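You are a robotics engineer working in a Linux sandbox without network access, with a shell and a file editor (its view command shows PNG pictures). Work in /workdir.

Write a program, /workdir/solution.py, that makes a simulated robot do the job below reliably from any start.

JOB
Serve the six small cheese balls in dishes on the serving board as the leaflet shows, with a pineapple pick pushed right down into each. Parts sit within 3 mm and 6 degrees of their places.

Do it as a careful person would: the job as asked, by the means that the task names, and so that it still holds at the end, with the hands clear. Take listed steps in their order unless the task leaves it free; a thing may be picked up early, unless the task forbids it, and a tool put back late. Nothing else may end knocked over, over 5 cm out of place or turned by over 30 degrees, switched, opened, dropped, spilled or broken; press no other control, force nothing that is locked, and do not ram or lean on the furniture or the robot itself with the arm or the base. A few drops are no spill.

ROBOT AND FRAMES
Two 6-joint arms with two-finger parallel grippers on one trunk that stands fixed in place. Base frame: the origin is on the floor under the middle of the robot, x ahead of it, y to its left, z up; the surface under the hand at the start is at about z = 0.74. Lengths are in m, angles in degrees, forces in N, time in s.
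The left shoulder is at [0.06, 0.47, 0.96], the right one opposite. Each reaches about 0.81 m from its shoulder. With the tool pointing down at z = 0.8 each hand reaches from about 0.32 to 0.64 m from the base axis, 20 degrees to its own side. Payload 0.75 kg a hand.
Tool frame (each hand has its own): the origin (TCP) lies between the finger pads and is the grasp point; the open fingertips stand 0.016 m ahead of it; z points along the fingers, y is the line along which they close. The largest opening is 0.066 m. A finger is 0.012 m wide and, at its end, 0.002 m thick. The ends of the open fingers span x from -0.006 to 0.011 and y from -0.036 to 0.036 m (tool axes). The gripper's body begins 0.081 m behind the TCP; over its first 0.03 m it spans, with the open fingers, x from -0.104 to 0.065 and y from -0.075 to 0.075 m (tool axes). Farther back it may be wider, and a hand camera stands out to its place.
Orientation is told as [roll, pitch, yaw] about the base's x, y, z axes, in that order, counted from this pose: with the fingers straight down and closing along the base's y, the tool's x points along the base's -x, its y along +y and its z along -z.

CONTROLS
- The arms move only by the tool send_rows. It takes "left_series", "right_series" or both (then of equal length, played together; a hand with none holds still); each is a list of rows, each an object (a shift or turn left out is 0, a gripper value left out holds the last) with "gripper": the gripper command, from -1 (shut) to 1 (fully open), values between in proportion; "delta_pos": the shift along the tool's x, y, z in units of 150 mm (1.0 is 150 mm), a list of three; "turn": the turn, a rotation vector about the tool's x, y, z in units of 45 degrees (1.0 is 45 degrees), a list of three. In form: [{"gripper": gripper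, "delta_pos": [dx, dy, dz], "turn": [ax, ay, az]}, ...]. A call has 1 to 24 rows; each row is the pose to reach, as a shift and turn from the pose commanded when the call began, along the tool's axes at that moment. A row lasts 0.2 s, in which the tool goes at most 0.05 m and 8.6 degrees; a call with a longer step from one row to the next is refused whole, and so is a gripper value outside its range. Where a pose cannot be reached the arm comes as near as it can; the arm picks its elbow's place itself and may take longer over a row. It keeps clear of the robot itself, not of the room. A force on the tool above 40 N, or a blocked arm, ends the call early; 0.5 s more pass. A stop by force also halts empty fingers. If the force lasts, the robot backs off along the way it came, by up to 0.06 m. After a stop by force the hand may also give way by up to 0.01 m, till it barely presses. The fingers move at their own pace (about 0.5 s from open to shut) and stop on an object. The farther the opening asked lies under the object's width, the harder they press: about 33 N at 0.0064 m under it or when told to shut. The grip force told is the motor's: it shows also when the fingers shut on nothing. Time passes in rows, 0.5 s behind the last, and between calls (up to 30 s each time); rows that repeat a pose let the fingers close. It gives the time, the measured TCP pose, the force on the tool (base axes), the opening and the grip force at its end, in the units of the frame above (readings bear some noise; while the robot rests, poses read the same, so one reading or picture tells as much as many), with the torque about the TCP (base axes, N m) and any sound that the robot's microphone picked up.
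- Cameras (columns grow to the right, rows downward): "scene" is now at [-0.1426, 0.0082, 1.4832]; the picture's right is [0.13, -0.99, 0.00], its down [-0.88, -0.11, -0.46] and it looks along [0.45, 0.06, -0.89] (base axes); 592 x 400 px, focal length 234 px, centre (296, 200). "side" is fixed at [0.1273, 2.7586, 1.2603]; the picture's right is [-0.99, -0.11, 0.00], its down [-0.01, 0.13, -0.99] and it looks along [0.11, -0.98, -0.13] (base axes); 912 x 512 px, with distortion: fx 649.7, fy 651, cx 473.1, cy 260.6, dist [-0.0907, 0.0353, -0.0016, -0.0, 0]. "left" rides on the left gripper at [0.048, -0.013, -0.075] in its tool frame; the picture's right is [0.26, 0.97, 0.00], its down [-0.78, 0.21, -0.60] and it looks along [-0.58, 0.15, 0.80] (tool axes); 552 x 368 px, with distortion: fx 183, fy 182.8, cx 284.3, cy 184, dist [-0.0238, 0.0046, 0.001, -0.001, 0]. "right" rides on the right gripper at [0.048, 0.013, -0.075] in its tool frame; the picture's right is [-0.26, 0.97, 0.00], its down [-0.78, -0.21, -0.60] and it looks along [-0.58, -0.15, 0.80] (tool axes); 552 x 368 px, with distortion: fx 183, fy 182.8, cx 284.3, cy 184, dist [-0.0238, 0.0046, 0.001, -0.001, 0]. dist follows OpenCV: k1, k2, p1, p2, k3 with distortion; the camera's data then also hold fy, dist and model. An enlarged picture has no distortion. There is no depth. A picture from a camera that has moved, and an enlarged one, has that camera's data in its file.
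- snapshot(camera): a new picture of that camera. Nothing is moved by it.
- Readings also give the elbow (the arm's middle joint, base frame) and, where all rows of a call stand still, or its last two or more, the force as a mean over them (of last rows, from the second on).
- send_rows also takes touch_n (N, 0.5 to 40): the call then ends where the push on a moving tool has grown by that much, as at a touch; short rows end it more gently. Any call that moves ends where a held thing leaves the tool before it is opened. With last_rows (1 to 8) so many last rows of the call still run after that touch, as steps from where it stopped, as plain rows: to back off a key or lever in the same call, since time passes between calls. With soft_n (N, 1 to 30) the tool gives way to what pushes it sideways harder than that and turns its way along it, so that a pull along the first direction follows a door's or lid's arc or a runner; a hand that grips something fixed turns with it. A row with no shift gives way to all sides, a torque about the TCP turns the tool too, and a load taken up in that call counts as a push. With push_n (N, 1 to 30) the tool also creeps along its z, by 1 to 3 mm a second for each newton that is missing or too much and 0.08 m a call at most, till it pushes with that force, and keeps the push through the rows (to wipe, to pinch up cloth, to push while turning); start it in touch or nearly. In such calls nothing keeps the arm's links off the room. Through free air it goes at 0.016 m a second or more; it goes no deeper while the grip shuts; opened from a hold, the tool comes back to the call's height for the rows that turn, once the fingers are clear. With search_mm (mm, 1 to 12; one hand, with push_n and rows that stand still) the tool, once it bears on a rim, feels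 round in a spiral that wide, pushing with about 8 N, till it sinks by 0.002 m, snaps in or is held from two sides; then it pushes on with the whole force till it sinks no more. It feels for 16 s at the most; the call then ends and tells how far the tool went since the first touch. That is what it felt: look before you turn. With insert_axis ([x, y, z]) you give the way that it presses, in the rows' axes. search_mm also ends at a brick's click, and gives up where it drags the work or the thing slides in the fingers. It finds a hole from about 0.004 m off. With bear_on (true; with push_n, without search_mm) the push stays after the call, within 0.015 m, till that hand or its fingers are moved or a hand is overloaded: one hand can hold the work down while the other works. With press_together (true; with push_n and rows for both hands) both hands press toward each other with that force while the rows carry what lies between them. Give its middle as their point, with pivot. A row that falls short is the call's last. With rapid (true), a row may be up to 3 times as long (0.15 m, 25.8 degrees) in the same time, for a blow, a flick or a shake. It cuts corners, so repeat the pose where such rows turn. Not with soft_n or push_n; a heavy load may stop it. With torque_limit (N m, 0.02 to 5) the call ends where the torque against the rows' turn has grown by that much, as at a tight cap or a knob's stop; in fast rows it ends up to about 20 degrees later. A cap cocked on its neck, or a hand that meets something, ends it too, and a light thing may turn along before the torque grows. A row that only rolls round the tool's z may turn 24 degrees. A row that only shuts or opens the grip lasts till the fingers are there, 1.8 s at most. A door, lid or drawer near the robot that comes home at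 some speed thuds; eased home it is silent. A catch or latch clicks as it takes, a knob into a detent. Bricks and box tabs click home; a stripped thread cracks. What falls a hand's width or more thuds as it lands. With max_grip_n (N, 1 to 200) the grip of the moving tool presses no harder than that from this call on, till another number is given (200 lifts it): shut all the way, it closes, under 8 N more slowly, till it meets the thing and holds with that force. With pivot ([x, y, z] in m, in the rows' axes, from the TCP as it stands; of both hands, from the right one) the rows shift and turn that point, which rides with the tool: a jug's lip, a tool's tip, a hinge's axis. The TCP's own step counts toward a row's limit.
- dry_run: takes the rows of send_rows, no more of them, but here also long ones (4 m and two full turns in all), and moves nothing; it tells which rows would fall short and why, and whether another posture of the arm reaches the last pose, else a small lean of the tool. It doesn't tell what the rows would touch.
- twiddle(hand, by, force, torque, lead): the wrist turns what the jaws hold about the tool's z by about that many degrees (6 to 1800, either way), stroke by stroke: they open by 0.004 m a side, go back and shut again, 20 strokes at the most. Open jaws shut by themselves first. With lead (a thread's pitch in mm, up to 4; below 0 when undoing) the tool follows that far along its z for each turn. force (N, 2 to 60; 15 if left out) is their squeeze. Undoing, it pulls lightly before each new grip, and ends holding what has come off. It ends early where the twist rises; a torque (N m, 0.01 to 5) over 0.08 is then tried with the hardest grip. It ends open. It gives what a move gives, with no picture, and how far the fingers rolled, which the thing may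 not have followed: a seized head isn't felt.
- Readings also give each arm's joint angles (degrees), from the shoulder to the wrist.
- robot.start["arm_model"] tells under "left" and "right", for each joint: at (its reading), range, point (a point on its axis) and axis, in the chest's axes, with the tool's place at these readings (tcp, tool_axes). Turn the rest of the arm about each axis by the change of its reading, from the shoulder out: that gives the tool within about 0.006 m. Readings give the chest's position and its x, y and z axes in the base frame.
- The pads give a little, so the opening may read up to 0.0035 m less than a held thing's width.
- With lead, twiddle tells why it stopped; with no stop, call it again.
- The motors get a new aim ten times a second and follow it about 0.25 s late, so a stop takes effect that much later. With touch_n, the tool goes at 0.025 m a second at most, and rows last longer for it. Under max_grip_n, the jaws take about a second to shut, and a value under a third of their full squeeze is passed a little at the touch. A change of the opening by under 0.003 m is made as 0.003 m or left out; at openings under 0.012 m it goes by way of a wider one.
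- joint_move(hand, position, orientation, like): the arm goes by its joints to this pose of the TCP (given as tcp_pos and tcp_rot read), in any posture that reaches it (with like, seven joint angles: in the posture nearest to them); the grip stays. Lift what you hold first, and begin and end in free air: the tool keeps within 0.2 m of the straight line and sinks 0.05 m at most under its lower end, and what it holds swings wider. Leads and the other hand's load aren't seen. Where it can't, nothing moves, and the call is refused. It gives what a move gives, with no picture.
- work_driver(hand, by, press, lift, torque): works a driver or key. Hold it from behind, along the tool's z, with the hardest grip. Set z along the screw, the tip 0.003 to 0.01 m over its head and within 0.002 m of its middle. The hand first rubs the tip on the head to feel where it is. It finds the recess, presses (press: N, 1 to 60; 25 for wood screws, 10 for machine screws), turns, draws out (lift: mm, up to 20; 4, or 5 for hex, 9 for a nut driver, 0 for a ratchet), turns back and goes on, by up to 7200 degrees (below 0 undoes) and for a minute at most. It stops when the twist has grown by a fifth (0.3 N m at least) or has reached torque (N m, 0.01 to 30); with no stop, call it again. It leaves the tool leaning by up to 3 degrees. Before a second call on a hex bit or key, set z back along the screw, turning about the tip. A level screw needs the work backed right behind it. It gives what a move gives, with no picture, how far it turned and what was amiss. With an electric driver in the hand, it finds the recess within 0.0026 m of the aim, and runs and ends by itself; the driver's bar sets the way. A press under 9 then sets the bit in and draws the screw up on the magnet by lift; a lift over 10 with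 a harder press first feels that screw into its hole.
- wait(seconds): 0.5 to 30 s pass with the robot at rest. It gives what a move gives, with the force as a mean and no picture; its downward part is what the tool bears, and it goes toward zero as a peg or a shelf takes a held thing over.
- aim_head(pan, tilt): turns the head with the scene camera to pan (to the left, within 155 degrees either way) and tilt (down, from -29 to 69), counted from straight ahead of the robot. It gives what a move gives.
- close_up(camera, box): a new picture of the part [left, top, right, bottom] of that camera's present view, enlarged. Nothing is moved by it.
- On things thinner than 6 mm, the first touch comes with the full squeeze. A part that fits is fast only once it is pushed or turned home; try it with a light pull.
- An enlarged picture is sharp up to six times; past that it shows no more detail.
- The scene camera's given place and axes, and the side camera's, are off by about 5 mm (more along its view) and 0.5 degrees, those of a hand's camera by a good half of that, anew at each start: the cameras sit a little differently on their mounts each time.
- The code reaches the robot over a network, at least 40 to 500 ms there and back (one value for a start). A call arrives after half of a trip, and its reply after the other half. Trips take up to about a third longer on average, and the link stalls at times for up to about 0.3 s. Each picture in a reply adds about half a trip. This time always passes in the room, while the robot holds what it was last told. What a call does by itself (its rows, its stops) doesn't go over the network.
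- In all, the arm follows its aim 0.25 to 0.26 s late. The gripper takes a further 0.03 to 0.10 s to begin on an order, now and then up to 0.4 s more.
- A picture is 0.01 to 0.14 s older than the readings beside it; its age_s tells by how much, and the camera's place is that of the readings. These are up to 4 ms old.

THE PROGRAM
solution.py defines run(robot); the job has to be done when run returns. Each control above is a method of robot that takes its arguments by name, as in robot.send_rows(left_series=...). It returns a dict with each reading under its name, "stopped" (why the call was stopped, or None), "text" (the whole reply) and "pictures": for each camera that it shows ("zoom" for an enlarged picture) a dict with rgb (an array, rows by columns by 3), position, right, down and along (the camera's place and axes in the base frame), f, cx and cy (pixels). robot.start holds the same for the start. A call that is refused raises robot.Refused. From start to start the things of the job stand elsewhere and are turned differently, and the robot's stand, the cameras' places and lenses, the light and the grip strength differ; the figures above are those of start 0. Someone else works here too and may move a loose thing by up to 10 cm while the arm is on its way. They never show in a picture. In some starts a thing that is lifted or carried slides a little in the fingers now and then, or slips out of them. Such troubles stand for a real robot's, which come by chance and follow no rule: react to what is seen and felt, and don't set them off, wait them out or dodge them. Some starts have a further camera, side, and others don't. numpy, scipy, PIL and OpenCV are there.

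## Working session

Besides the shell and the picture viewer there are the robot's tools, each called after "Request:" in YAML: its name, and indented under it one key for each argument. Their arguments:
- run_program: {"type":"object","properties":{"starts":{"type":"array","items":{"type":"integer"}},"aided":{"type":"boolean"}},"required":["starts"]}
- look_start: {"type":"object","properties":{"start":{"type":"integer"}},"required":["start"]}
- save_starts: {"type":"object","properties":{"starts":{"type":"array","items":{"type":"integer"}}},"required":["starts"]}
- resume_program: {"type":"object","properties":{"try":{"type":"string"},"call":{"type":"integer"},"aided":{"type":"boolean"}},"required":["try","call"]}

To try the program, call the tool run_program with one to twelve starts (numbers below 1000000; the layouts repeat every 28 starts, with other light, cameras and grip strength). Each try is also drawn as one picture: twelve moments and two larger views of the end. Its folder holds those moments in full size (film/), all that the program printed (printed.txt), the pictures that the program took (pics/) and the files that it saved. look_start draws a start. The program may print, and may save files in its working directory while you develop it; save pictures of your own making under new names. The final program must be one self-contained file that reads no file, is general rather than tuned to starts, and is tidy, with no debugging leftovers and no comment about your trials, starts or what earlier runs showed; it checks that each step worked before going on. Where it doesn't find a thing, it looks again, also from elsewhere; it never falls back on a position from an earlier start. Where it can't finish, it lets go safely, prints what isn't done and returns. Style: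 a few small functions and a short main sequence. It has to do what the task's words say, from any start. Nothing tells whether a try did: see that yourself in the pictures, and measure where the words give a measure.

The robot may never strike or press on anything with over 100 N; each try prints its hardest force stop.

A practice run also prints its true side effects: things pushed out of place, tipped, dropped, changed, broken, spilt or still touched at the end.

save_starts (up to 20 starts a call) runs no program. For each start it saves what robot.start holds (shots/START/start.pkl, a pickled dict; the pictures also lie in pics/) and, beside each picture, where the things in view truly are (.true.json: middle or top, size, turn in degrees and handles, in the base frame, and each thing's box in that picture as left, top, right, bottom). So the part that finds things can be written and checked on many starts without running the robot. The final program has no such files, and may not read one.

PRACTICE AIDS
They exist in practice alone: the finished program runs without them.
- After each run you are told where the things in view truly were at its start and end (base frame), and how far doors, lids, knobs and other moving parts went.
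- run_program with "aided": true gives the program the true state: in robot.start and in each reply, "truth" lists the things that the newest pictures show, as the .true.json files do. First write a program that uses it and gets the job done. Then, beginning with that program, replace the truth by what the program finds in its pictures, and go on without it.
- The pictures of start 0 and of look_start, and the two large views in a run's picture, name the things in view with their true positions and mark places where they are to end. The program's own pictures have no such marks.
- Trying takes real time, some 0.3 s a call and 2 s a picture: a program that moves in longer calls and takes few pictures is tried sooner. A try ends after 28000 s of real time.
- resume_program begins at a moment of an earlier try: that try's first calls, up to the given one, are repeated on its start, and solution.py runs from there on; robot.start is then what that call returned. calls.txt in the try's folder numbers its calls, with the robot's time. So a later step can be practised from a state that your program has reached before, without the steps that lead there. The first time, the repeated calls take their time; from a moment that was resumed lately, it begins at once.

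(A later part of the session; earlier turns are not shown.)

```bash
        self.note(self.robot.joint_move(hand=self.side, position=place.tolist(), orientation=[0, 0, 0],
                                        like=[0, -20, 0, 115, 0, 80, 0]))
        self.aim, self.parked = (place - self.shoulder, attitude(0, 0)), True

    def find_fingertips(self):
        """Learns where the camera sits against the fingers."""
        shape = fingers(self.width, 0.03)
        view = self.look(self.place + lattice([-0.015, 0.015], [-0.055, 0.055], [-0.02, 0.01]) @ self.axes.T, mask=False)
        fit = locate(view, shape, Fit(self.place, self.axes), leeway(*0.011 * LEVEL), 0.0012)
        if fit.quality > 0.6:
            self.eye = self.eye - self.axes.T @ (fit.place - self.place)
        return fit.quality > 0.6

    def learn(self, sightings, board):
        """Solves for the arm's errors from the board's poses in the camera's frame."""
        def misfit(scaled):
            rows = [scaled]
            for q, place, axes in sightings:
                eye, frame = self.camera(q, scaled * ERROR_SIZES)
                rows += [(eye + frame @ place - board.place) / 0.0007,
                         turn_of(frame @ axes @ board.axes.T) / (0.25 * DEGREE)]
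            return np.concatenate(rows)
        result = least_squares(misfit, self.errors / ERROR_SIZES, loss="soft_l1", f_scale=2)
        self.errors = result.x * ERROR_SIZES
        self.place, self.axes = self.pose(self.q, self.errors)
        return np.abs(result.fun[12:]).reshape(-1, 6).max(1)


# ---------------------------------------------------------------- choosing postures

LEANS = DEGREE * np.arange(-20, 51, 5)
LOWEST = DEGREE * np.array([-110, -170, 17, -135, 12, -160])
HIGHEST = DEGREE * np.array([110, -10, 158, 135, 115, 160])
EASY = DEGREE * np.array([10, 5, 18, 60, 15, 40])
GRIPPER = np.r_[lattice([-0.106, 0.063], np.linspace(-0.075, 0.075, 9), [-0.098, -0.128]),
                lattice([-0.035, 0.035], [-0.035, 0.035], [-0.217]), lattice([0], [-0.04, 0.04], [0])]
ROBOT_FRONT, ROBOT_TOP = 0.17, 0.89
HOPELESS = 100


def barrier(margin, easy):
    """A cost that is nil while the margin is easy and hopeless once it is gone."""
    return 3 * np.clip(1 - margin / easy, 0, None)**2 + HOPELESS * (margin < 0)


class Job:
    def __init__(self, robot):
        self.robot, self.arms = robot, [Arm(robot, side) for side in SHOULDERS]
        self.board = self.leaflet = self.lens = self.parts = None
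        self.layers = [0] * len(SEATS)  # how many parts are checked and done on each seat
        self.corrections, self.mistaken, self.troubles = {}, [], 0
        self.chance = np.random.default_rng(0)

    def seat(self, index, kind):
        return (self.board.place + self.board.axes @ SEATS[index]) * [1, 1, 0] + kind.seated * Z

    def seat_under(self, place):
        return next((k for k in range(len(SEATS)) if norm((self.seat(k, DISH) - place)[:2]) < 0.012), None)

    def standing(self):
        """The kind and place of every part that is known to stand somewhere."""
        done = [(kind, self.seat(k, kind)) for k, count in enumerate(self.layers) for kind in LAYERS[:count]]
        return done + [(part.kind, part.place) for part in self.parts or []]

    def strain(self, arm, places, axes):
        """How awkward these hand poses are for the joints, and how near they bring the gripper to anything."""
        q = arm.joints(places, axes)
        cost = barrier(np.minimum(q - LOWEST, HIGHEST - q), EASY).sum(1)
        points = places[:, None] + GRIPPER @ axes.transpose(0, 2, 1)
        front = np.maximum(points[..., 0] - arm.errors[9] - ROBOT_FRONT, points[..., 2] - ROBOT_TOP)
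        ahead, aside, up = np.moveaxis((points - self.leaflet.place) @ self.leaflet.axes, -1, 0)
        leaflet = np.maximum(0.36 * up - ahead, np.abs(aside) - 0.21)
        cost += barrier(front.min(1), 0.015) + barrier(leaflet.min(1) + 0.01, 0.045)
        gaps = points[:, :-2, 2] - BOARD_TOP
        for kind, place in self.standing():
            near = norm(points[:, :-2, :2] - place[:2], axis=-1) < kind.width / 2 + 0.02
            gaps = np.where(near, np.minimum(gaps, points[:, :-2, 2] - place[2] - kind.top), gaps)
        return cost + barrier(gaps.min(1) - 0.004, 0.02)

    def postures(self, arm, kind, place, axes, leans=LEANS):
        """For each lean, the cost and the yaw of the best way to hold a part at this place."""
        outward = np.arctan2(*(place - arm.shoulder)[1::-1])
        yaws = DEGREE * np.arange(-90, 91, 10)
        if kind is PICK:
            yaws = (heading(axes) - outward) % (np.pi / 2) + np.array([-np.pi, -np.pi / 2, 0, np.pi / 2])
        lean, yaw = lattice(leans, yaws).T
        attitudes = attitude(outward + yaw, lean)
        tips = place + kind.bite * attitudes[..., 2]
        high = arm.joints(tips * [1, 1, 0] + kind.travel * Z, attitudes)
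        cost = self.strain(arm, tips, attitudes) + barrier(np.minimum(high - LOWEST, HIGHEST - high), EASY / 2).sum(1)
        cost += 0.5 * yaw**2 + ((lean - 22 * DEGREE) / (12 * DEGREE if kind is PICK else 20 * DEGREE))**2
        cost = (cost + self.chance.random(len(cost)) * min(self.troubles, 3)).reshape(len(leans), -1)
        return cost.min(1), outward + yaws[cost.argmin(1)]

    def choose(self, name, kind, waiting):
        """The next move as arm, part, lean and seat: the hardest seat first, by way of another one if need be."""
        holder = next((arm for arm in self.arms if arm.load), None)
        parts = [holder.load] if holder else [part for part in self.parts if part.name == name]
        taken = {self.seat_under(part.place) for part in self.parts}
        free = [k for k, count in enumerate(self.layers) if count == kind.layer and k not in taken]
        puts = {(arm, k): self.postures(arm, kind, self.seat(k, kind), self.board.axes)[0]
                for arm in self.arms for k in set(free) | set(waiting)}
        if holder:
            takes = [(holder, holder.load, np.where(LEANS == holder.lean, 0, HOPELESS))]
        else:
            takes = [(arm, part, self.postures(arm, kind, part.place, part.axes)[0]) for arm in self.arms for part in parts]

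        def direct(seat):
            moves = [((cost + puts[arm, seat]).min(), arm, part, LEANS[(cost + puts[arm, seat]).argmin()], seat)
                     for arm, part, cost in takes if seat in free or not holder and self.seat_under(part.place) == seat]
            return min(moves, key=lambda move: move[0], default=(HOPELESS,))

        def best(seat):
            onward = {via: min((puts[arm, via] + puts[arm, seat]).min() for arm in self.arms)
                      for via in free if via != seat and seat in free}
            moves = [(direct(via)[0] + cost + 2,) + direct(via)[1:] for via, cost in onward.items()]
            return min([direct(seat)] + moves, key=lambda move: move[0]) + (seat,)

        moves = [move for move in map(best, waiting) if move[0] < HOPELESS]
        if not moves:
            raise Trouble(f"no {name} is found that a hand can bring to its seat")
        return max(moves, key=lambda move: move[0])[1:]

    # ------------------------------------------------------------ finding things

    def park(self, but=None):
        for arm in self.arms:
            if arm is not but:
                arm.park()

    def head_view(self, y):
        box = self.lens.box(np.array([[0.24, y, TABLE], [0.86, y, TABLE]]))
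        return View(self.robot.close_up(camera="scene", box=box)["pictures"]["zoom"])

    def hand_views(self):
        """Pictures from high up, of what the robot's own front hides from its head."""
        for x, y, lean in ((0.3, 0.3, -25), (0.33, 0.08, -10), (0.5, 0.25, 5)):
            for arm in self.arms:
                self.park(but=arm)
                place = np.array([x, y * np.sign(arm.shoulder[1]), 0.97])
                arm.travel(place, attitude(np.arctan2(*(place - arm.shoulder)[1::-1]) / 2, lean * DEGREE), 0.97)
                yield arm.look()

    def dished(self):
        return [k for k, count in enumerate(self.layers) if count]

    def find_board(self):
        self.park()
        for y in (0.03, 0.2, -0.15):
            view = self.head_view(y)
            fit = find_board(view, self.dished())
            if fit.quality > 0.4:
                self.board = fit
                return
        raise Trouble("the board is not found")

    def parts_in(self, view, kind):
        """The parts of a kind that show in a view and are not done yet."""
        parts = []
        for fit in spot(view, kind.shape[0], kind.loose, 0.42):
            ahead, aside, _ = (fit.place - self.leaflet.place) @ self.leaflet.axes
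            name, seat = name_of(view, kind, fit.place), self.seat_under(view.at_height(fit.place, kind.seated))
            if not name or ahead > 0 and abs(aside) < 0.22 + 0.2 * ahead:
                continue
            if seat is not None and self.layers[seat] != kind.layer:
                continue
            if seat is not None:
                fit = Fit(self.seat(seat, kind), self.board.axes, fit.quality)
            elif kind is PICK:
                fit = locate(view, PICK.shape, fit, leeway(0.001 * X, 0.001 * Y, turns=[45 * DEGREE * Z]), 0.0005)
            if fit.quality > 0.35 and all(norm(fit.place - place) > 0.01 for place in self.mistaken):
                parts.append(Part(name, kind, fit.place, fit.axes))
        return parts

    def survey(self, name, kind, wanted):
        """Finds the board and the parts afresh; if too few show, looks with the hands as well."""
        def add(view):
            for part in self.parts_in(view, kind):
                if all(norm((part.place - other.place)[:2]) > 0.028 for other in parts):
                    parts.append(part)
            return sum(part.name == name for part in parts) + any(arm.load for arm in self.arms) >= wanted

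        parts = []
        self.find_board()
        if not [add(self.head_view(y)) for y in (0.33, -0.28)][-1]:
            any(map(add, self.hand_views()))
        self.parts = parts

    # ------------------------------------------------------------ calibration

    def sight_board(self, arm, yaw, lean, height):
        """Looks at the board from one attitude; gives the joint angles and the board's pose before the camera."""
        toward = (self.board.place - arm.shoulder) * [1, 1, 0]
        axes = attitude(np.arctan2(toward[1], toward[0]) + yaw, lean)
        places = self.board.place + height * Z - np.linspace(0, 0.4, 21)[:, None] * toward
        costs = self.strain(arm, places, np.tile(axes, (len(places), 1, 1))) + np.linspace(0, 6, 21)
        if costs.min() > HOPELESS:
            return None
        arm.travel(places[costs.argmin()], axes, BOARD_TOP + 0.11)
        view = arm.look()
        lever = self.board.place - view.eye
        swings = [np.r_[np.cross(vector, lever), vector] for vector in 7 * DEGREE * LEVEL]
        fit = locate(view, board_shape(), self.board, np.r_[swings, leeway(*0.012 * LEVEL)], 0.003)
        if fit.quality > 0.35:
            return arm.q, view.axes.T @ (fit.place - view.eye), view.axes.T @ fit.axes

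    def calibrate(self, arm):
        self.park(but=arm)
        sightings, fingertips_found = [], False
        for yaw, lean, height in ((0, 25, 0.16), (-50, 20, 0.11), (50, 20, 0.11), (0, 30, 0.07), (-25, 5, 0.08),
                                  (70, 30, 0.08), (-70, 30, 0.08), (25, 10, 0.12), (0, 15, 0.14)):
            sighting = self.sight_board(arm, yaw * DEGREE, lean * DEGREE, height)
            fingertips_found = fingertips_found or arm.find_fingertips()
            if sighting:
                sightings.append(sighting)
                if (arm.learn(sightings, self.board) < 4).sum() >= 6 and fingertips_found:
                    return
        raise Trouble("the pictures of the board do not agree")

    def prepare(self):
        self.park()
        self.robot.aim_head(pan=0, tilt=50)
        self.lens = View(self.robot.close_up(camera="scene", box=[0, 0, 592, 400])["pictures"]["zoom"])
        self.leaflet = locate(self.lens, [LEAFLET], Fit(np.array([0.67, 0.02, TABLE]), LEVEL),
                              leeway(0.15 * X, 0.1 * Y, turns=[12 * DEGREE * Z]), 0.008)
        for _ in range(5):
            try:
                self.find_board()
                before = self.board
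                for arm in self.arms:
                    arm.errors = np.zeros(12)
                    self.calibrate(arm)
                self.find_board()
                if norm(self.board.place - before.place) < 0.002:
                    return
            except Trouble as trouble:
                print("calibration:", trouble)
        raise Stuck("the hand cameras could not be calibrated")

    # ------------------------------------------------------------ measuring from close by

    def held_bodies(self, arm):
        return [body(arm.load.kind, arm.place + arm.axes @ arm.load.place, arm.axes @ arm.load.axes)] if arm.load else []

    def measure_board(self, arm):
        view = arm.look().without(self.held_bodies(arm), 0.004)
        spread = leeway(0.008 * X, 0.008 * Y, 0.003 * Z, turns=DEGREE * np.diag([0.7, 0.7, 2]))
        dished = self.dished() + [self.seat_under(part.place) for part in self.parts if part.kind is DISH]
        level = Fit(self.board.place * [1, 1, 0] + BOARD_TOP * Z, turn(heading(self.board.axes) * Z))
        fit = locate(view, board_shape(dished), level, spread, 0.0015)
        if fit.quality < 0.3:
            raise Trouble("the board is no longer where it was")
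        self.board = fit

    def measure_stack(self, view, seat, count):
        """The seat and the lowest count parts on it, each measured against the one below."""
        stack = [Fit(self.board.place + self.board.axes @ SEATS[seat], self.board.axes)]
        for kind, below in zip(LAYERS[:count], [BOARD_TOP, DISH.seated, BALL.seated]):
            guess = Fit(stack[-1].place + (kind.seated - below) * Z, turn(heading(self.board.axes) * Z))
            above = [body(upper, guess.place + (upper.seated - kind.seated) * Z) for upper in LAYERS[kind.layer + 1:count]]
            spread = [leeway(0.005 * X, 0.005 * Y, 0.005 * Z, turns=5 * DEGREE * LEVEL[:2]),
                      leeway(0.005 * X, 0.005 * Y, 0.0005 * Z),
                      leeway(0.001 * X, 0.001 * Y, 0.01 * Z, turns=DEGREE * np.diag([5, 5, 15]))][kind.layer]
            stack.append(locate(view.without(above, 0.003), kind.shape, guess, spread))
            if stack[-1].quality < 0.3:
                raise Trouble("a part does not show on its seat")
        return stack

    def measure_load(self, arm, view):
        """Measures the held part, which may have slid in the fingers."""
        load, (x, y, z) = arm.load, arm.axes.T
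        guess = Fit(arm.place + arm.axes @ load.place, arm.axes @ load.axes)
        spread = leeway(0.007 * x, 0.0015 * y, 0.007 * z, turns=[12 * DEGREE * y, 3 * DEGREE * np.cross(y, Z)])
        fit = locate(view, load.kind.shape, guess, spread)
        if fit.quality < 0.25:
            raise Trouble("the part does not show between the fingers")
        arm.load = load._replace(place=arm.axes.T @ (fit.place - arm.place), axes=arm.axes.T @ fit.axes)
        return fit

    def measure_part(self, arm, part):
        kind = part.kind
        view = arm.look(part.place + sphere(kind.width / 2 + 0.025, 40))
        turns = DEGREE * np.diag([3, 3, 45 if kind is PICK else 0.1])
        rough = locate(view, kind.shape[:1], part, leeway(0.016 * X, 0.016 * Y, 0.008 * Z), 0.0015)
        fit = locate(view, kind.shape, rough, leeway(0.003 * X, 0.003 * Y, 0.005 * Z, turns=turns))
        if fit.quality < 0.35 or name_of(view, kind, fit.place) != part.name:
            self.mistaken.append(part.place)
            raise Trouble(f"the {part.name} is not where it was seen")
        return part._replace(place=fit.place, axes=fit.axes)

    # ------------------------------------------------------------ handling

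    def hover(self, arm, kind, place, axes, lean, height):
        """Brings the hand over a place, in the best posture with this lean."""
        cost, yaw = self.postures(arm, kind, place, axes, [lean])
        if cost[0] > HOPELESS:
            raise Trouble("the place is out of reach")
        hand = attitude(yaw[0], lean)
        self.park(but=arm)
        arm.travel(place + kind.bite * hand[:, 2] + height * Z, hand, kind.travel)
        return hand

    def take(self, arm, part, lean):
        kind, seated = part.kind, self.seat_under(part.place) is not None
        hand = self.hover(arm, kind, part.place, part.axes, lean, 0.06)
        arm.grip(kind.opening if seated else kind.opening + 0.01 * (kind is BALL))
        seen = self.measure_part(arm, part)
        if kind is PICK:
            yaw = heading(hand @ DOWN)
            hand = attitude(yaw + (heading(seen.axes) - yaw + np.pi / 4) % (np.pi / 2) - np.pi / 4, lean)
        tips = seen.place + kind.bite * hand[:, 2]
        if seated:
            tips[2] = max(tips[2], seen.place[2] + kind.floor - kind.seated + 0.005 * abs(np.sin(lean)))
        arm.go(tips + (kind.top + 0.012) * Z, hand, within=0.0012)
        arm.go(tips, hand, within=0.0008, tries=4, pace=0.012, free=not seated)
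        arm.grip(0.001, max_grip_n=kind.squeeze)
        if abs(arm.width - kind.width + 0.0005) > 0.003:
            raise Trouble(f"the fingers missed the {part.name}")
        self.parts = [other for other in self.parts if other is not part]
        upright = turn(heading(arm.axes @ DOWN) * Z)
        arm.load = part._replace(place=arm.axes.T @ (seen.place - arm.place) * [1, 0, 1], axes=arm.axes.T @ upright)
        arm.lean, arm.source = lean, (arm.place, arm.axes)
        arm.rise(arm.place[2] + kind.foot + 0.01)

    def put(self, arm, seat):
        kind = arm.load.kind
        goal = self.seat(seat, kind)
        hand = self.hover(arm, kind, goal, self.board.axes, arm.lean, kind.travel - kind.seated + 0.005)
        self.measure_board(arm)
        for again in (True, True, False):
            goal = self.seat(seat, kind)
            arm.go(goal + 0.04 * Z - hand @ arm.load.place, hand, within=0.002)
            view = arm.look(np.r_[goal + sphere(0.036, 40) - 0.015 * kind.layer * Z, arm.place + sphere(0.033, 40)])
            held = self.measure_load(arm, view)
            spin = uprighting(held.axes)
            if kind is PICK:
                spin[2] = (heading(self.board.axes) - heading(held.axes) + np.pi / 4) % (np.pi / 2) - np.pi / 4
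            if not again or norm(spin) < DEGREE * (2 if kind is PICK else 5):
                break
            hand = turn(spin) @ arm.axes
        stack = self.measure_stack(view.without(self.held_bodies(arm)), seat, kind.layer)
        entry = stack[-1].place + (kind.seated - [BOARD_TOP, DISH.seated, BALL.seated][kind.layer]) * Z
        middle = np.r_[np.mean([fit.place[:2] for fit in stack[:2]], axis=0), entry[2]]
        hand, offset = arm.axes, held.place - arm.place
        tips = middle + kind.drop * Z - offset
        tips[2] = max(tips[2], entry[2] + kind.floor - kind.seated + 0.005 * abs(np.sin(arm.lean)))
        start = (entry if kind is PICK else middle) + (kind.entry - kind.foot) * Z + kind.foot * held.axes[:, 2] - offset
        arm.go(start, hand, within=0.0008, pace=0.012)
        if kind is PICK:
            arm.step(start - 0.01 * Z, hand, pace=0.006, free=False)
        arm.go(tips, hand, within=0.0007 + 0.001 * (kind is PICK), tries=3, pace=0.006, free=False)
        arm.grip(min(kind.opening, kind.width + 0.007))
        self.parts.append(arm.load._replace(place=goal, axes=self.board.axes))
        arm.load = None
        arm.rise(arm.place[2] + 0.045)

    def check(self, arm, seat, kind):
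        """Measures the part on a seat, and counts it as done if it sits well."""
        goal = self.seat(seat, kind)
        if kind is DISH:
            self.measure_board(arm)
        stack = self.measure_stack(arm.look(np.r_[goal + sphere(0.03, 40), self.seat(seat, DISH) + sphere(0.036, 40)]),
                                   seat, kind.layer + 1)
        part, below = stack[-1], stack[-2]
        high = part.place[2] - below.place[2] - kind.seated + [BOARD_TOP, DISH.seated, BALL.seated][kind.layer]
        aside = max(norm((part.place - fit.place)[:2]) for fit in stack[:-1])
        twist = abs((heading(part.axes) - heading(self.board.axes) + np.pi / 4) % (np.pi / 2) - np.pi / 4)
        tried = self.corrections[seat, kind.layer] = self.corrections.get((seat, kind.layer), -1) + 1
        misfit = max(aside / 0.003, high / 0.003, norm(uprighting(part.axes)) / (6 * DEGREE), twist / (6 * DEGREE))
        if misfit < min(0.65 + 0.1 * tried, 1):
            self.layers[seat] += 1
            self.parts = [other for other in self.parts if self.seat_under(other.place) != seat]
        return misfit

    def recover(self):
        """Gets the hands clear after a trouble; they keep only what they still hold."""
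        self.troubles, self.parts = self.troubles + 1, None
        for arm in self.arms:
            if arm.load and abs(arm.width - arm.load.kind.width) > 0.004:
                arm.load = None
            if not arm.load and not arm.parked:
                arm.grip(arm.width + 0.007)
        self.park()

    def serve(self, name, kind, seats):
        """Carries out one step of the leaflet."""
        self.troubles, self.mistaken = 0, []
        if self.parts is not None and not any(part.name == name for part in self.parts):
            self.parts = None
        for _ in range(4 * len(seats) + 10):
            waiting = [seat for seat in seats if self.layers[seat] == kind.layer]
            if not waiting:
                return
            try:
                if self.parts is None:
                    self.survey(name, kind, len(waiting))
                arm, part, lean, seat, goal = self.choose(name, kind, waiting)
                if not arm.load:
                    self.take(arm, part, lean)
                self.put(arm, seat)
                if seat == goal:
                    self.check(arm, seat, kind)
            except Trouble as trouble:
                print(f"{name}: {trouble}")
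                self.recover()
        raise Stuck(f"not every {name} could be set on its seat")


def run(robot):
    job = Job(robot)
    try:
        job.prepare()
        for name, kind, seats in STEPS:
            job.serve(name, kind, seats)
        print("All six cheese balls are served.")
    except Stuck as why:
        print("Not done:", why)
    job.park()
E
cat > dev/harness.py <<'E'
"""dev only: logs calls, fits and truth comparisons"""
import sys,pickle,time,os,traceback
import numpy as np, cv2
np.set_printoptions(suppress=True,precision=1,linewidth=170)
import main as M
class Rec:
    def __init__(s,robot): s._r=robot; s.start=robot.start; s.Refused=robot.Refused; s.log=[]; s.truth=robot.start.get('truth'); s.t=0
    def __getattr__(s,n):
        def f(**k):
            r=getattr(s._r,n)(**k); s.log.append((n,k,{a:b for a,b in r.items() if a!='pictures'}))
            if 'pictures' in r and r['pictures'] and 'truth' in r: s.truth=r['truth']
            s.t=r.get('time',s.t)
            if r.get('stopped'): print('   STOPPED',len(s.log),r['text'][:400].replace('\n',' | '))
            else:
                for line in r.get('text','').split('\n'):
                    if any(w in line.lower() for w in ('short','sound','heard','thud','slid','slip')): print('   TEXT',len(s.log),line[:200])
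            return r
        return f
def overlay(view,items):
    im=np.clip(view.rgb*(0.65+0.35*view.clear[...,None]),0,255).astype(np.uint8)
    for shape,fit in items:
        P=view.trace(shape,fit.place,fit.axes,200 if len(shape)>3 else 50)[0]
        for u in view.pixels(P):
            if abs(u).max()<1e4: cv2.circle(im,(int(u[0]*16),int(u[1]*16)),12,(0,255,255),-1,cv2.LINE_AA,4)
    return im
def label(shape):
    if len(shape)>3: return 'board'
    for n in ('RIM','COAT','CHERRY','LEAFLET','RECESS','HOLE'):
        if np.array_equal(shape[0].cloud,getattr(M,n).cloud): return n.lower()+('+' if len(shape)>1 else '')
    return 'fingers'
TRUE={'rim':('dish',0.009),'coat':('ball',-0.002),'cherry':('pineapple',-0.0075),'board':('board',0.009)}
def run(robot,patch=None):
    sys.stdout=open('out.txt','w',buffering=1); os.makedirs('fits',exist_ok=True)
    r=Rec(robot); t0=time.time(); quiet=[0]; saved=[]
    locate=M.locate; views={}
    def loc(view,shape,guess,spread,grain=0.001):
        f=locate(view,shape,guess,spread,grain)
        if quiet[0]: return f
        n=len(r.log); name=label(shape); err=''
        key=TRUE.get(name.rstrip('+'))
        if r.truth and key:
            T=[(np.array(t['centre'])+key[1]*M.Z-(0.03*np.array([np.cos(np.radians(t['yaw'])),np.sin(np.radians(t['yaw'])),0]) if name=='board' else 0),t) for t in r.truth if key[0] in t['name']]
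            if T: p,t=min(T,key=lambda a:M.norm(a[0]-f.place)); err='| true %s err %s tilt %s yaw %s'%(p*1000,(f.place-p)*1000,t['tilt'],t['yaw'])
        print('   %d %s q%.2f d%s turn%s %s'%(n,name,f.quality,(f.place-guess.place)*1000,np.degrees(M.turn_of(f.axes@guess.axes.T)),err))
        views.setdefault(n,[]).append((shape,f)); cv2.imwrite('fits/%04d.jpg'%n,overlay(view,views[n])[...,::-1])
        saved.append((n,name,view.eye,view.axes,guess.place,guess.axes,spread,grain,tuple(f)))
        return f
    M.locate=loc
    def hush(owner,name):
        g=getattr(owner,name)
        def f(*a,**k):
            quiet[0]+=1
            try: return g(*a,**k)
            finally: quiet[0]-=1
        setattr(owner,name,f)
    hush(M,'find_board'); hush(M.Job,'parts_in')
    def after(owner,name,show):
        g=getattr(owner,name)
        def f(*a,**k):
            o=g(*a,**k); print('[%d %.0fs %.0fs] %s'%(len(r.log),r.t,time.time()-t0,name),show(o,*a)); return o
        setattr(owner,name,f)
    after(M.Job,'find_board',lambda o,j:(j.board.place*1000,round(np.degrees(M.heading(j.board.axes)),1),round(float(j.board.quality),2)))
    after(M.Job,'survey',lambda o,j,*a:' '.join('%s(%d,%d,%d,%d)'%(p.name[:5],*p.place*1000,np.degrees(M.heading(p.axes))) for p in j.parts))
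    after(M.Job,'choose',lambda o,j,*a:'%s %s %s lean %d seat %d goal %d'%(o[0].side,o[1].name,o[1].place*1000,round(np.degrees(o[2])),o[3],o[4]))
    after(M.Job,'check',lambda o,j,*a:'misfit %.2f %s'%(o,j.layers))
    after(M.Arm,'learn',lambda o,a,*b:(a.side,o,np.degrees(a.errors[:9]),a.errors[9:]*1000))
    grip=M.Arm.grip
    def g(a,w,**k):
        grip(a,w,**k); print('   %d grip %.1f -> %.1f at %s q %s'%(len(r.log),w*1000,a.width*1000,a.place*1000,np.degrees(a.q).round()))
    M.Arm.grip=g
    go=M.Arm.go
    def g2(a,place,axes,within=0.003,*b,**k):
        n=len(r.log)
        try: return go(a,place,axes,within,*b,**k)
        finally:
            if within<0.002 or len(r.log)-n>3: print('   %d go x%d miss %s'%(len(r.log),len(r.log)-n,(a.place-place)*1000))
    M.Arm.go=g2
    if patch: patch(M,r)
    try: M.run(r)
    except Exception: traceback.print_exc(file=sys.stdout)
    finally:
        print('END calls',len(r.log),'sim',r.t,'real',round(time.time()-t0))
        pickle.dump(r.log,open('log.pkl','wb')); pickle.dump(saved,open('fits.pkl','wb'))
E
cat > solution.py <<'E'
import sys; sys.path.insert(0,'/workdir/dev')
import harness
def run(robot): harness.run(robot)
E
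cat > dev/t5.py <<'E'
from runs import *
from main import *
import harness
from layouts import layout
# kinematics self test
rng=np.random.default_rng(0)
class R: start=pickle.load(open('/workdir/shots/0/start.pkl','rb'))
job=Job(R); a=job.arms[0]; a.errors=rng.normal(size=12)*ERROR_SIZES; a.note(R.start)
P=a.path(np.array([.4,.3,.8]),attitude(.3,.3),4); print([a.pose(q,a.errors)[0]*1000 for q in P], a.place*1000, np.degrees(turn_of(a.pose(P[-1],a.errors)[1].T@attitude(.3,.3))))
for s in (35,110,37):
    z=sorted(glob.glob(f'/workdir/runs/013_start{s}/pics/*zoom.png')); t=time.time()
    b=find_board(View(pic(z[2])),[]); print(b.place*1000,np.degrees(heading(b.axes)),b.quality,time.time()-t)
    job.board=b; job.leaflet=locate(View(pic(z[0])), [LEAFLET], Fit(np.array([0.67, 0.02, TABLE]), LEVEL),leeway(0.15 * X, 0.1 * Y, turns=[12 * DEGREE * Z]), 0.008); print(job.leaflet.place*100,job.leaflet.quality)
    for kind,fs in ((DISH,(1,4,5)),(BALL,(3,5,6)),(PICK,(3,5,6))):
        t=time.time(); print([(p.name[:5],*(p.place[:2]*100).round().tolist(),round(np.degrees(heading(p.axes)))) for f in fs for p in job.parts_in(View(pic(z[f])),kind)],round(time.time()-t,1))
E
cd dev; python t5.py
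```

```text
[array([269.1, -34.8, 936.2]), array([289.5,  17.5, 914.9]), array([334.5, 132.6, 868.1]), array([379.5, 247.7, 821.3]), array([400., 300., 800.])] [269.1 -34.8 936.2] [-0.  0.  0.]
[394.9  -3.  758. ] -90.15252738002383 0.9216545 1.542353868484497
[63.2  1.5 74. ] 0.8952153
[('dish', 47.0, 36.0, 0), ('dish', 47.0, 26.0, 0), ('dish', 29.0, 29.0, 0), ('dish', 24.0, 18.0, 0), ('dish', 55.0, 13.0, 0)] 1.2
[('papri', 27.0, -34.0, 0), ('pecan', 30.0, -28.0, 0), ('papri', 24.0, -40.0, 0), ('chive', 36.0, -31.0, 0), ('chive', 33.0, -37.0, 0), ('pecan', 31.0, -43.0, 0)] 1.8
[('pick', 48.0, -37.0, -17), ('pick', 47.0, -41.0, -18), ('pick', 50.0, -33.0, -17), ('pick', 51.0, -28.0, -14), ('pick', 46.0, -46.0, -17), ('pick', 52.0, -24.0, -15), ('pick', 50.0, -33.0, -15), ('pick', 48.0, -37.0, -15), ('pick', 51.0, -28.0, -16), ('pick', 52.0, -24.0, -14), ('pick', 47.0, -41.0, -15)] 2.2
[365.2  18.3 758. ] -179.37803271197362 0.79665494 1.517310619354248
[55.7  1.  74. ] 0.79680055
[('dish', 32.0, 23.0, 0), ('dish', 23.0, 40.0, 0), ('dish', 33.0, 39.0, 0), ('dish', 48.0, 38.0, 0), ('dish', 45.0, 20.0, 0), ('dish', 21.0, 18.0, 0), ('dish', 48.0, 38.0, 0)] 1.2
[('papri', 27.0, -35.0, 0), ('pecan', 24.0, -29.0, 0), ('chive', 33.0, -32.0, 0), ('chive', 30.0, -26.0, 0), ('papri', 29.0, -41.0, 0), ('pecan', 36.0, -38.0, 0), ('pecan', 50.0, -15.0, 0)] 1.8
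[('pick', 48.0, -16.0, -4), ('pick', 47.0, -20.0, -6), ('pick', 47.0, -34.0, -7), ('pick', 47.0, -25.0, -6), ('pick', 47.0, -29.0, -8), ('pick', 48.0, -16.0, -4), ('pick', 48.0, -11.0, -3), ('pick', 47.0, -20.0, -7), ('pick', 48.0, -16.0, -5), ('pick', 47.0, -25.0, -7), ('pick', 47.0, -34.0, -6), ('pick', 47.0, -29.0, -8)] 2.1
[370.6  62.7 758. ] -100.75255920353017 0.85179436 1.4469335079193115
[65.7  2.8 74. ] 0.77605224
[('dish', 25.0, 46.0, 0), ('dish', 40.0, 26.0, 0), ('dish', 30.0, 31.0, 0), ('dish', 49.0, 39.0, 0), ('dish', 36.0, 40.0, 0), ('dish', 71.0, 30.0, 0), ('dish', 49.0, 39.0, 0)] 1.2
[('papri', 29.0, -31.0, 0), ('pecan', 26.0, -25.0, 0), ('papri', 32.0, -37.0, 0), ('chive', 36.0, -28.0, 0), ('chive', 33.0, -21.0, 0), ('pecan', 38.0, -34.0, 0), ('pecan', 68.0, -21.0, 0), ('pecan', 64.0, -20.0, 0), ('pecan', 60.0, -15.0, 0)] 1.7
[('pick', 59.0, -16.0, -5), ('pick', 58.0, -38.0, -6), ('pick', 59.0, -33.0, -8), ('pick', 59.0, -29.0, -4), ('pick', 59.0, -20.0, -5), ('pick', 59.0, -16.0, -6), ('pick', 59.0, -25.0, -7)] 1.9
```

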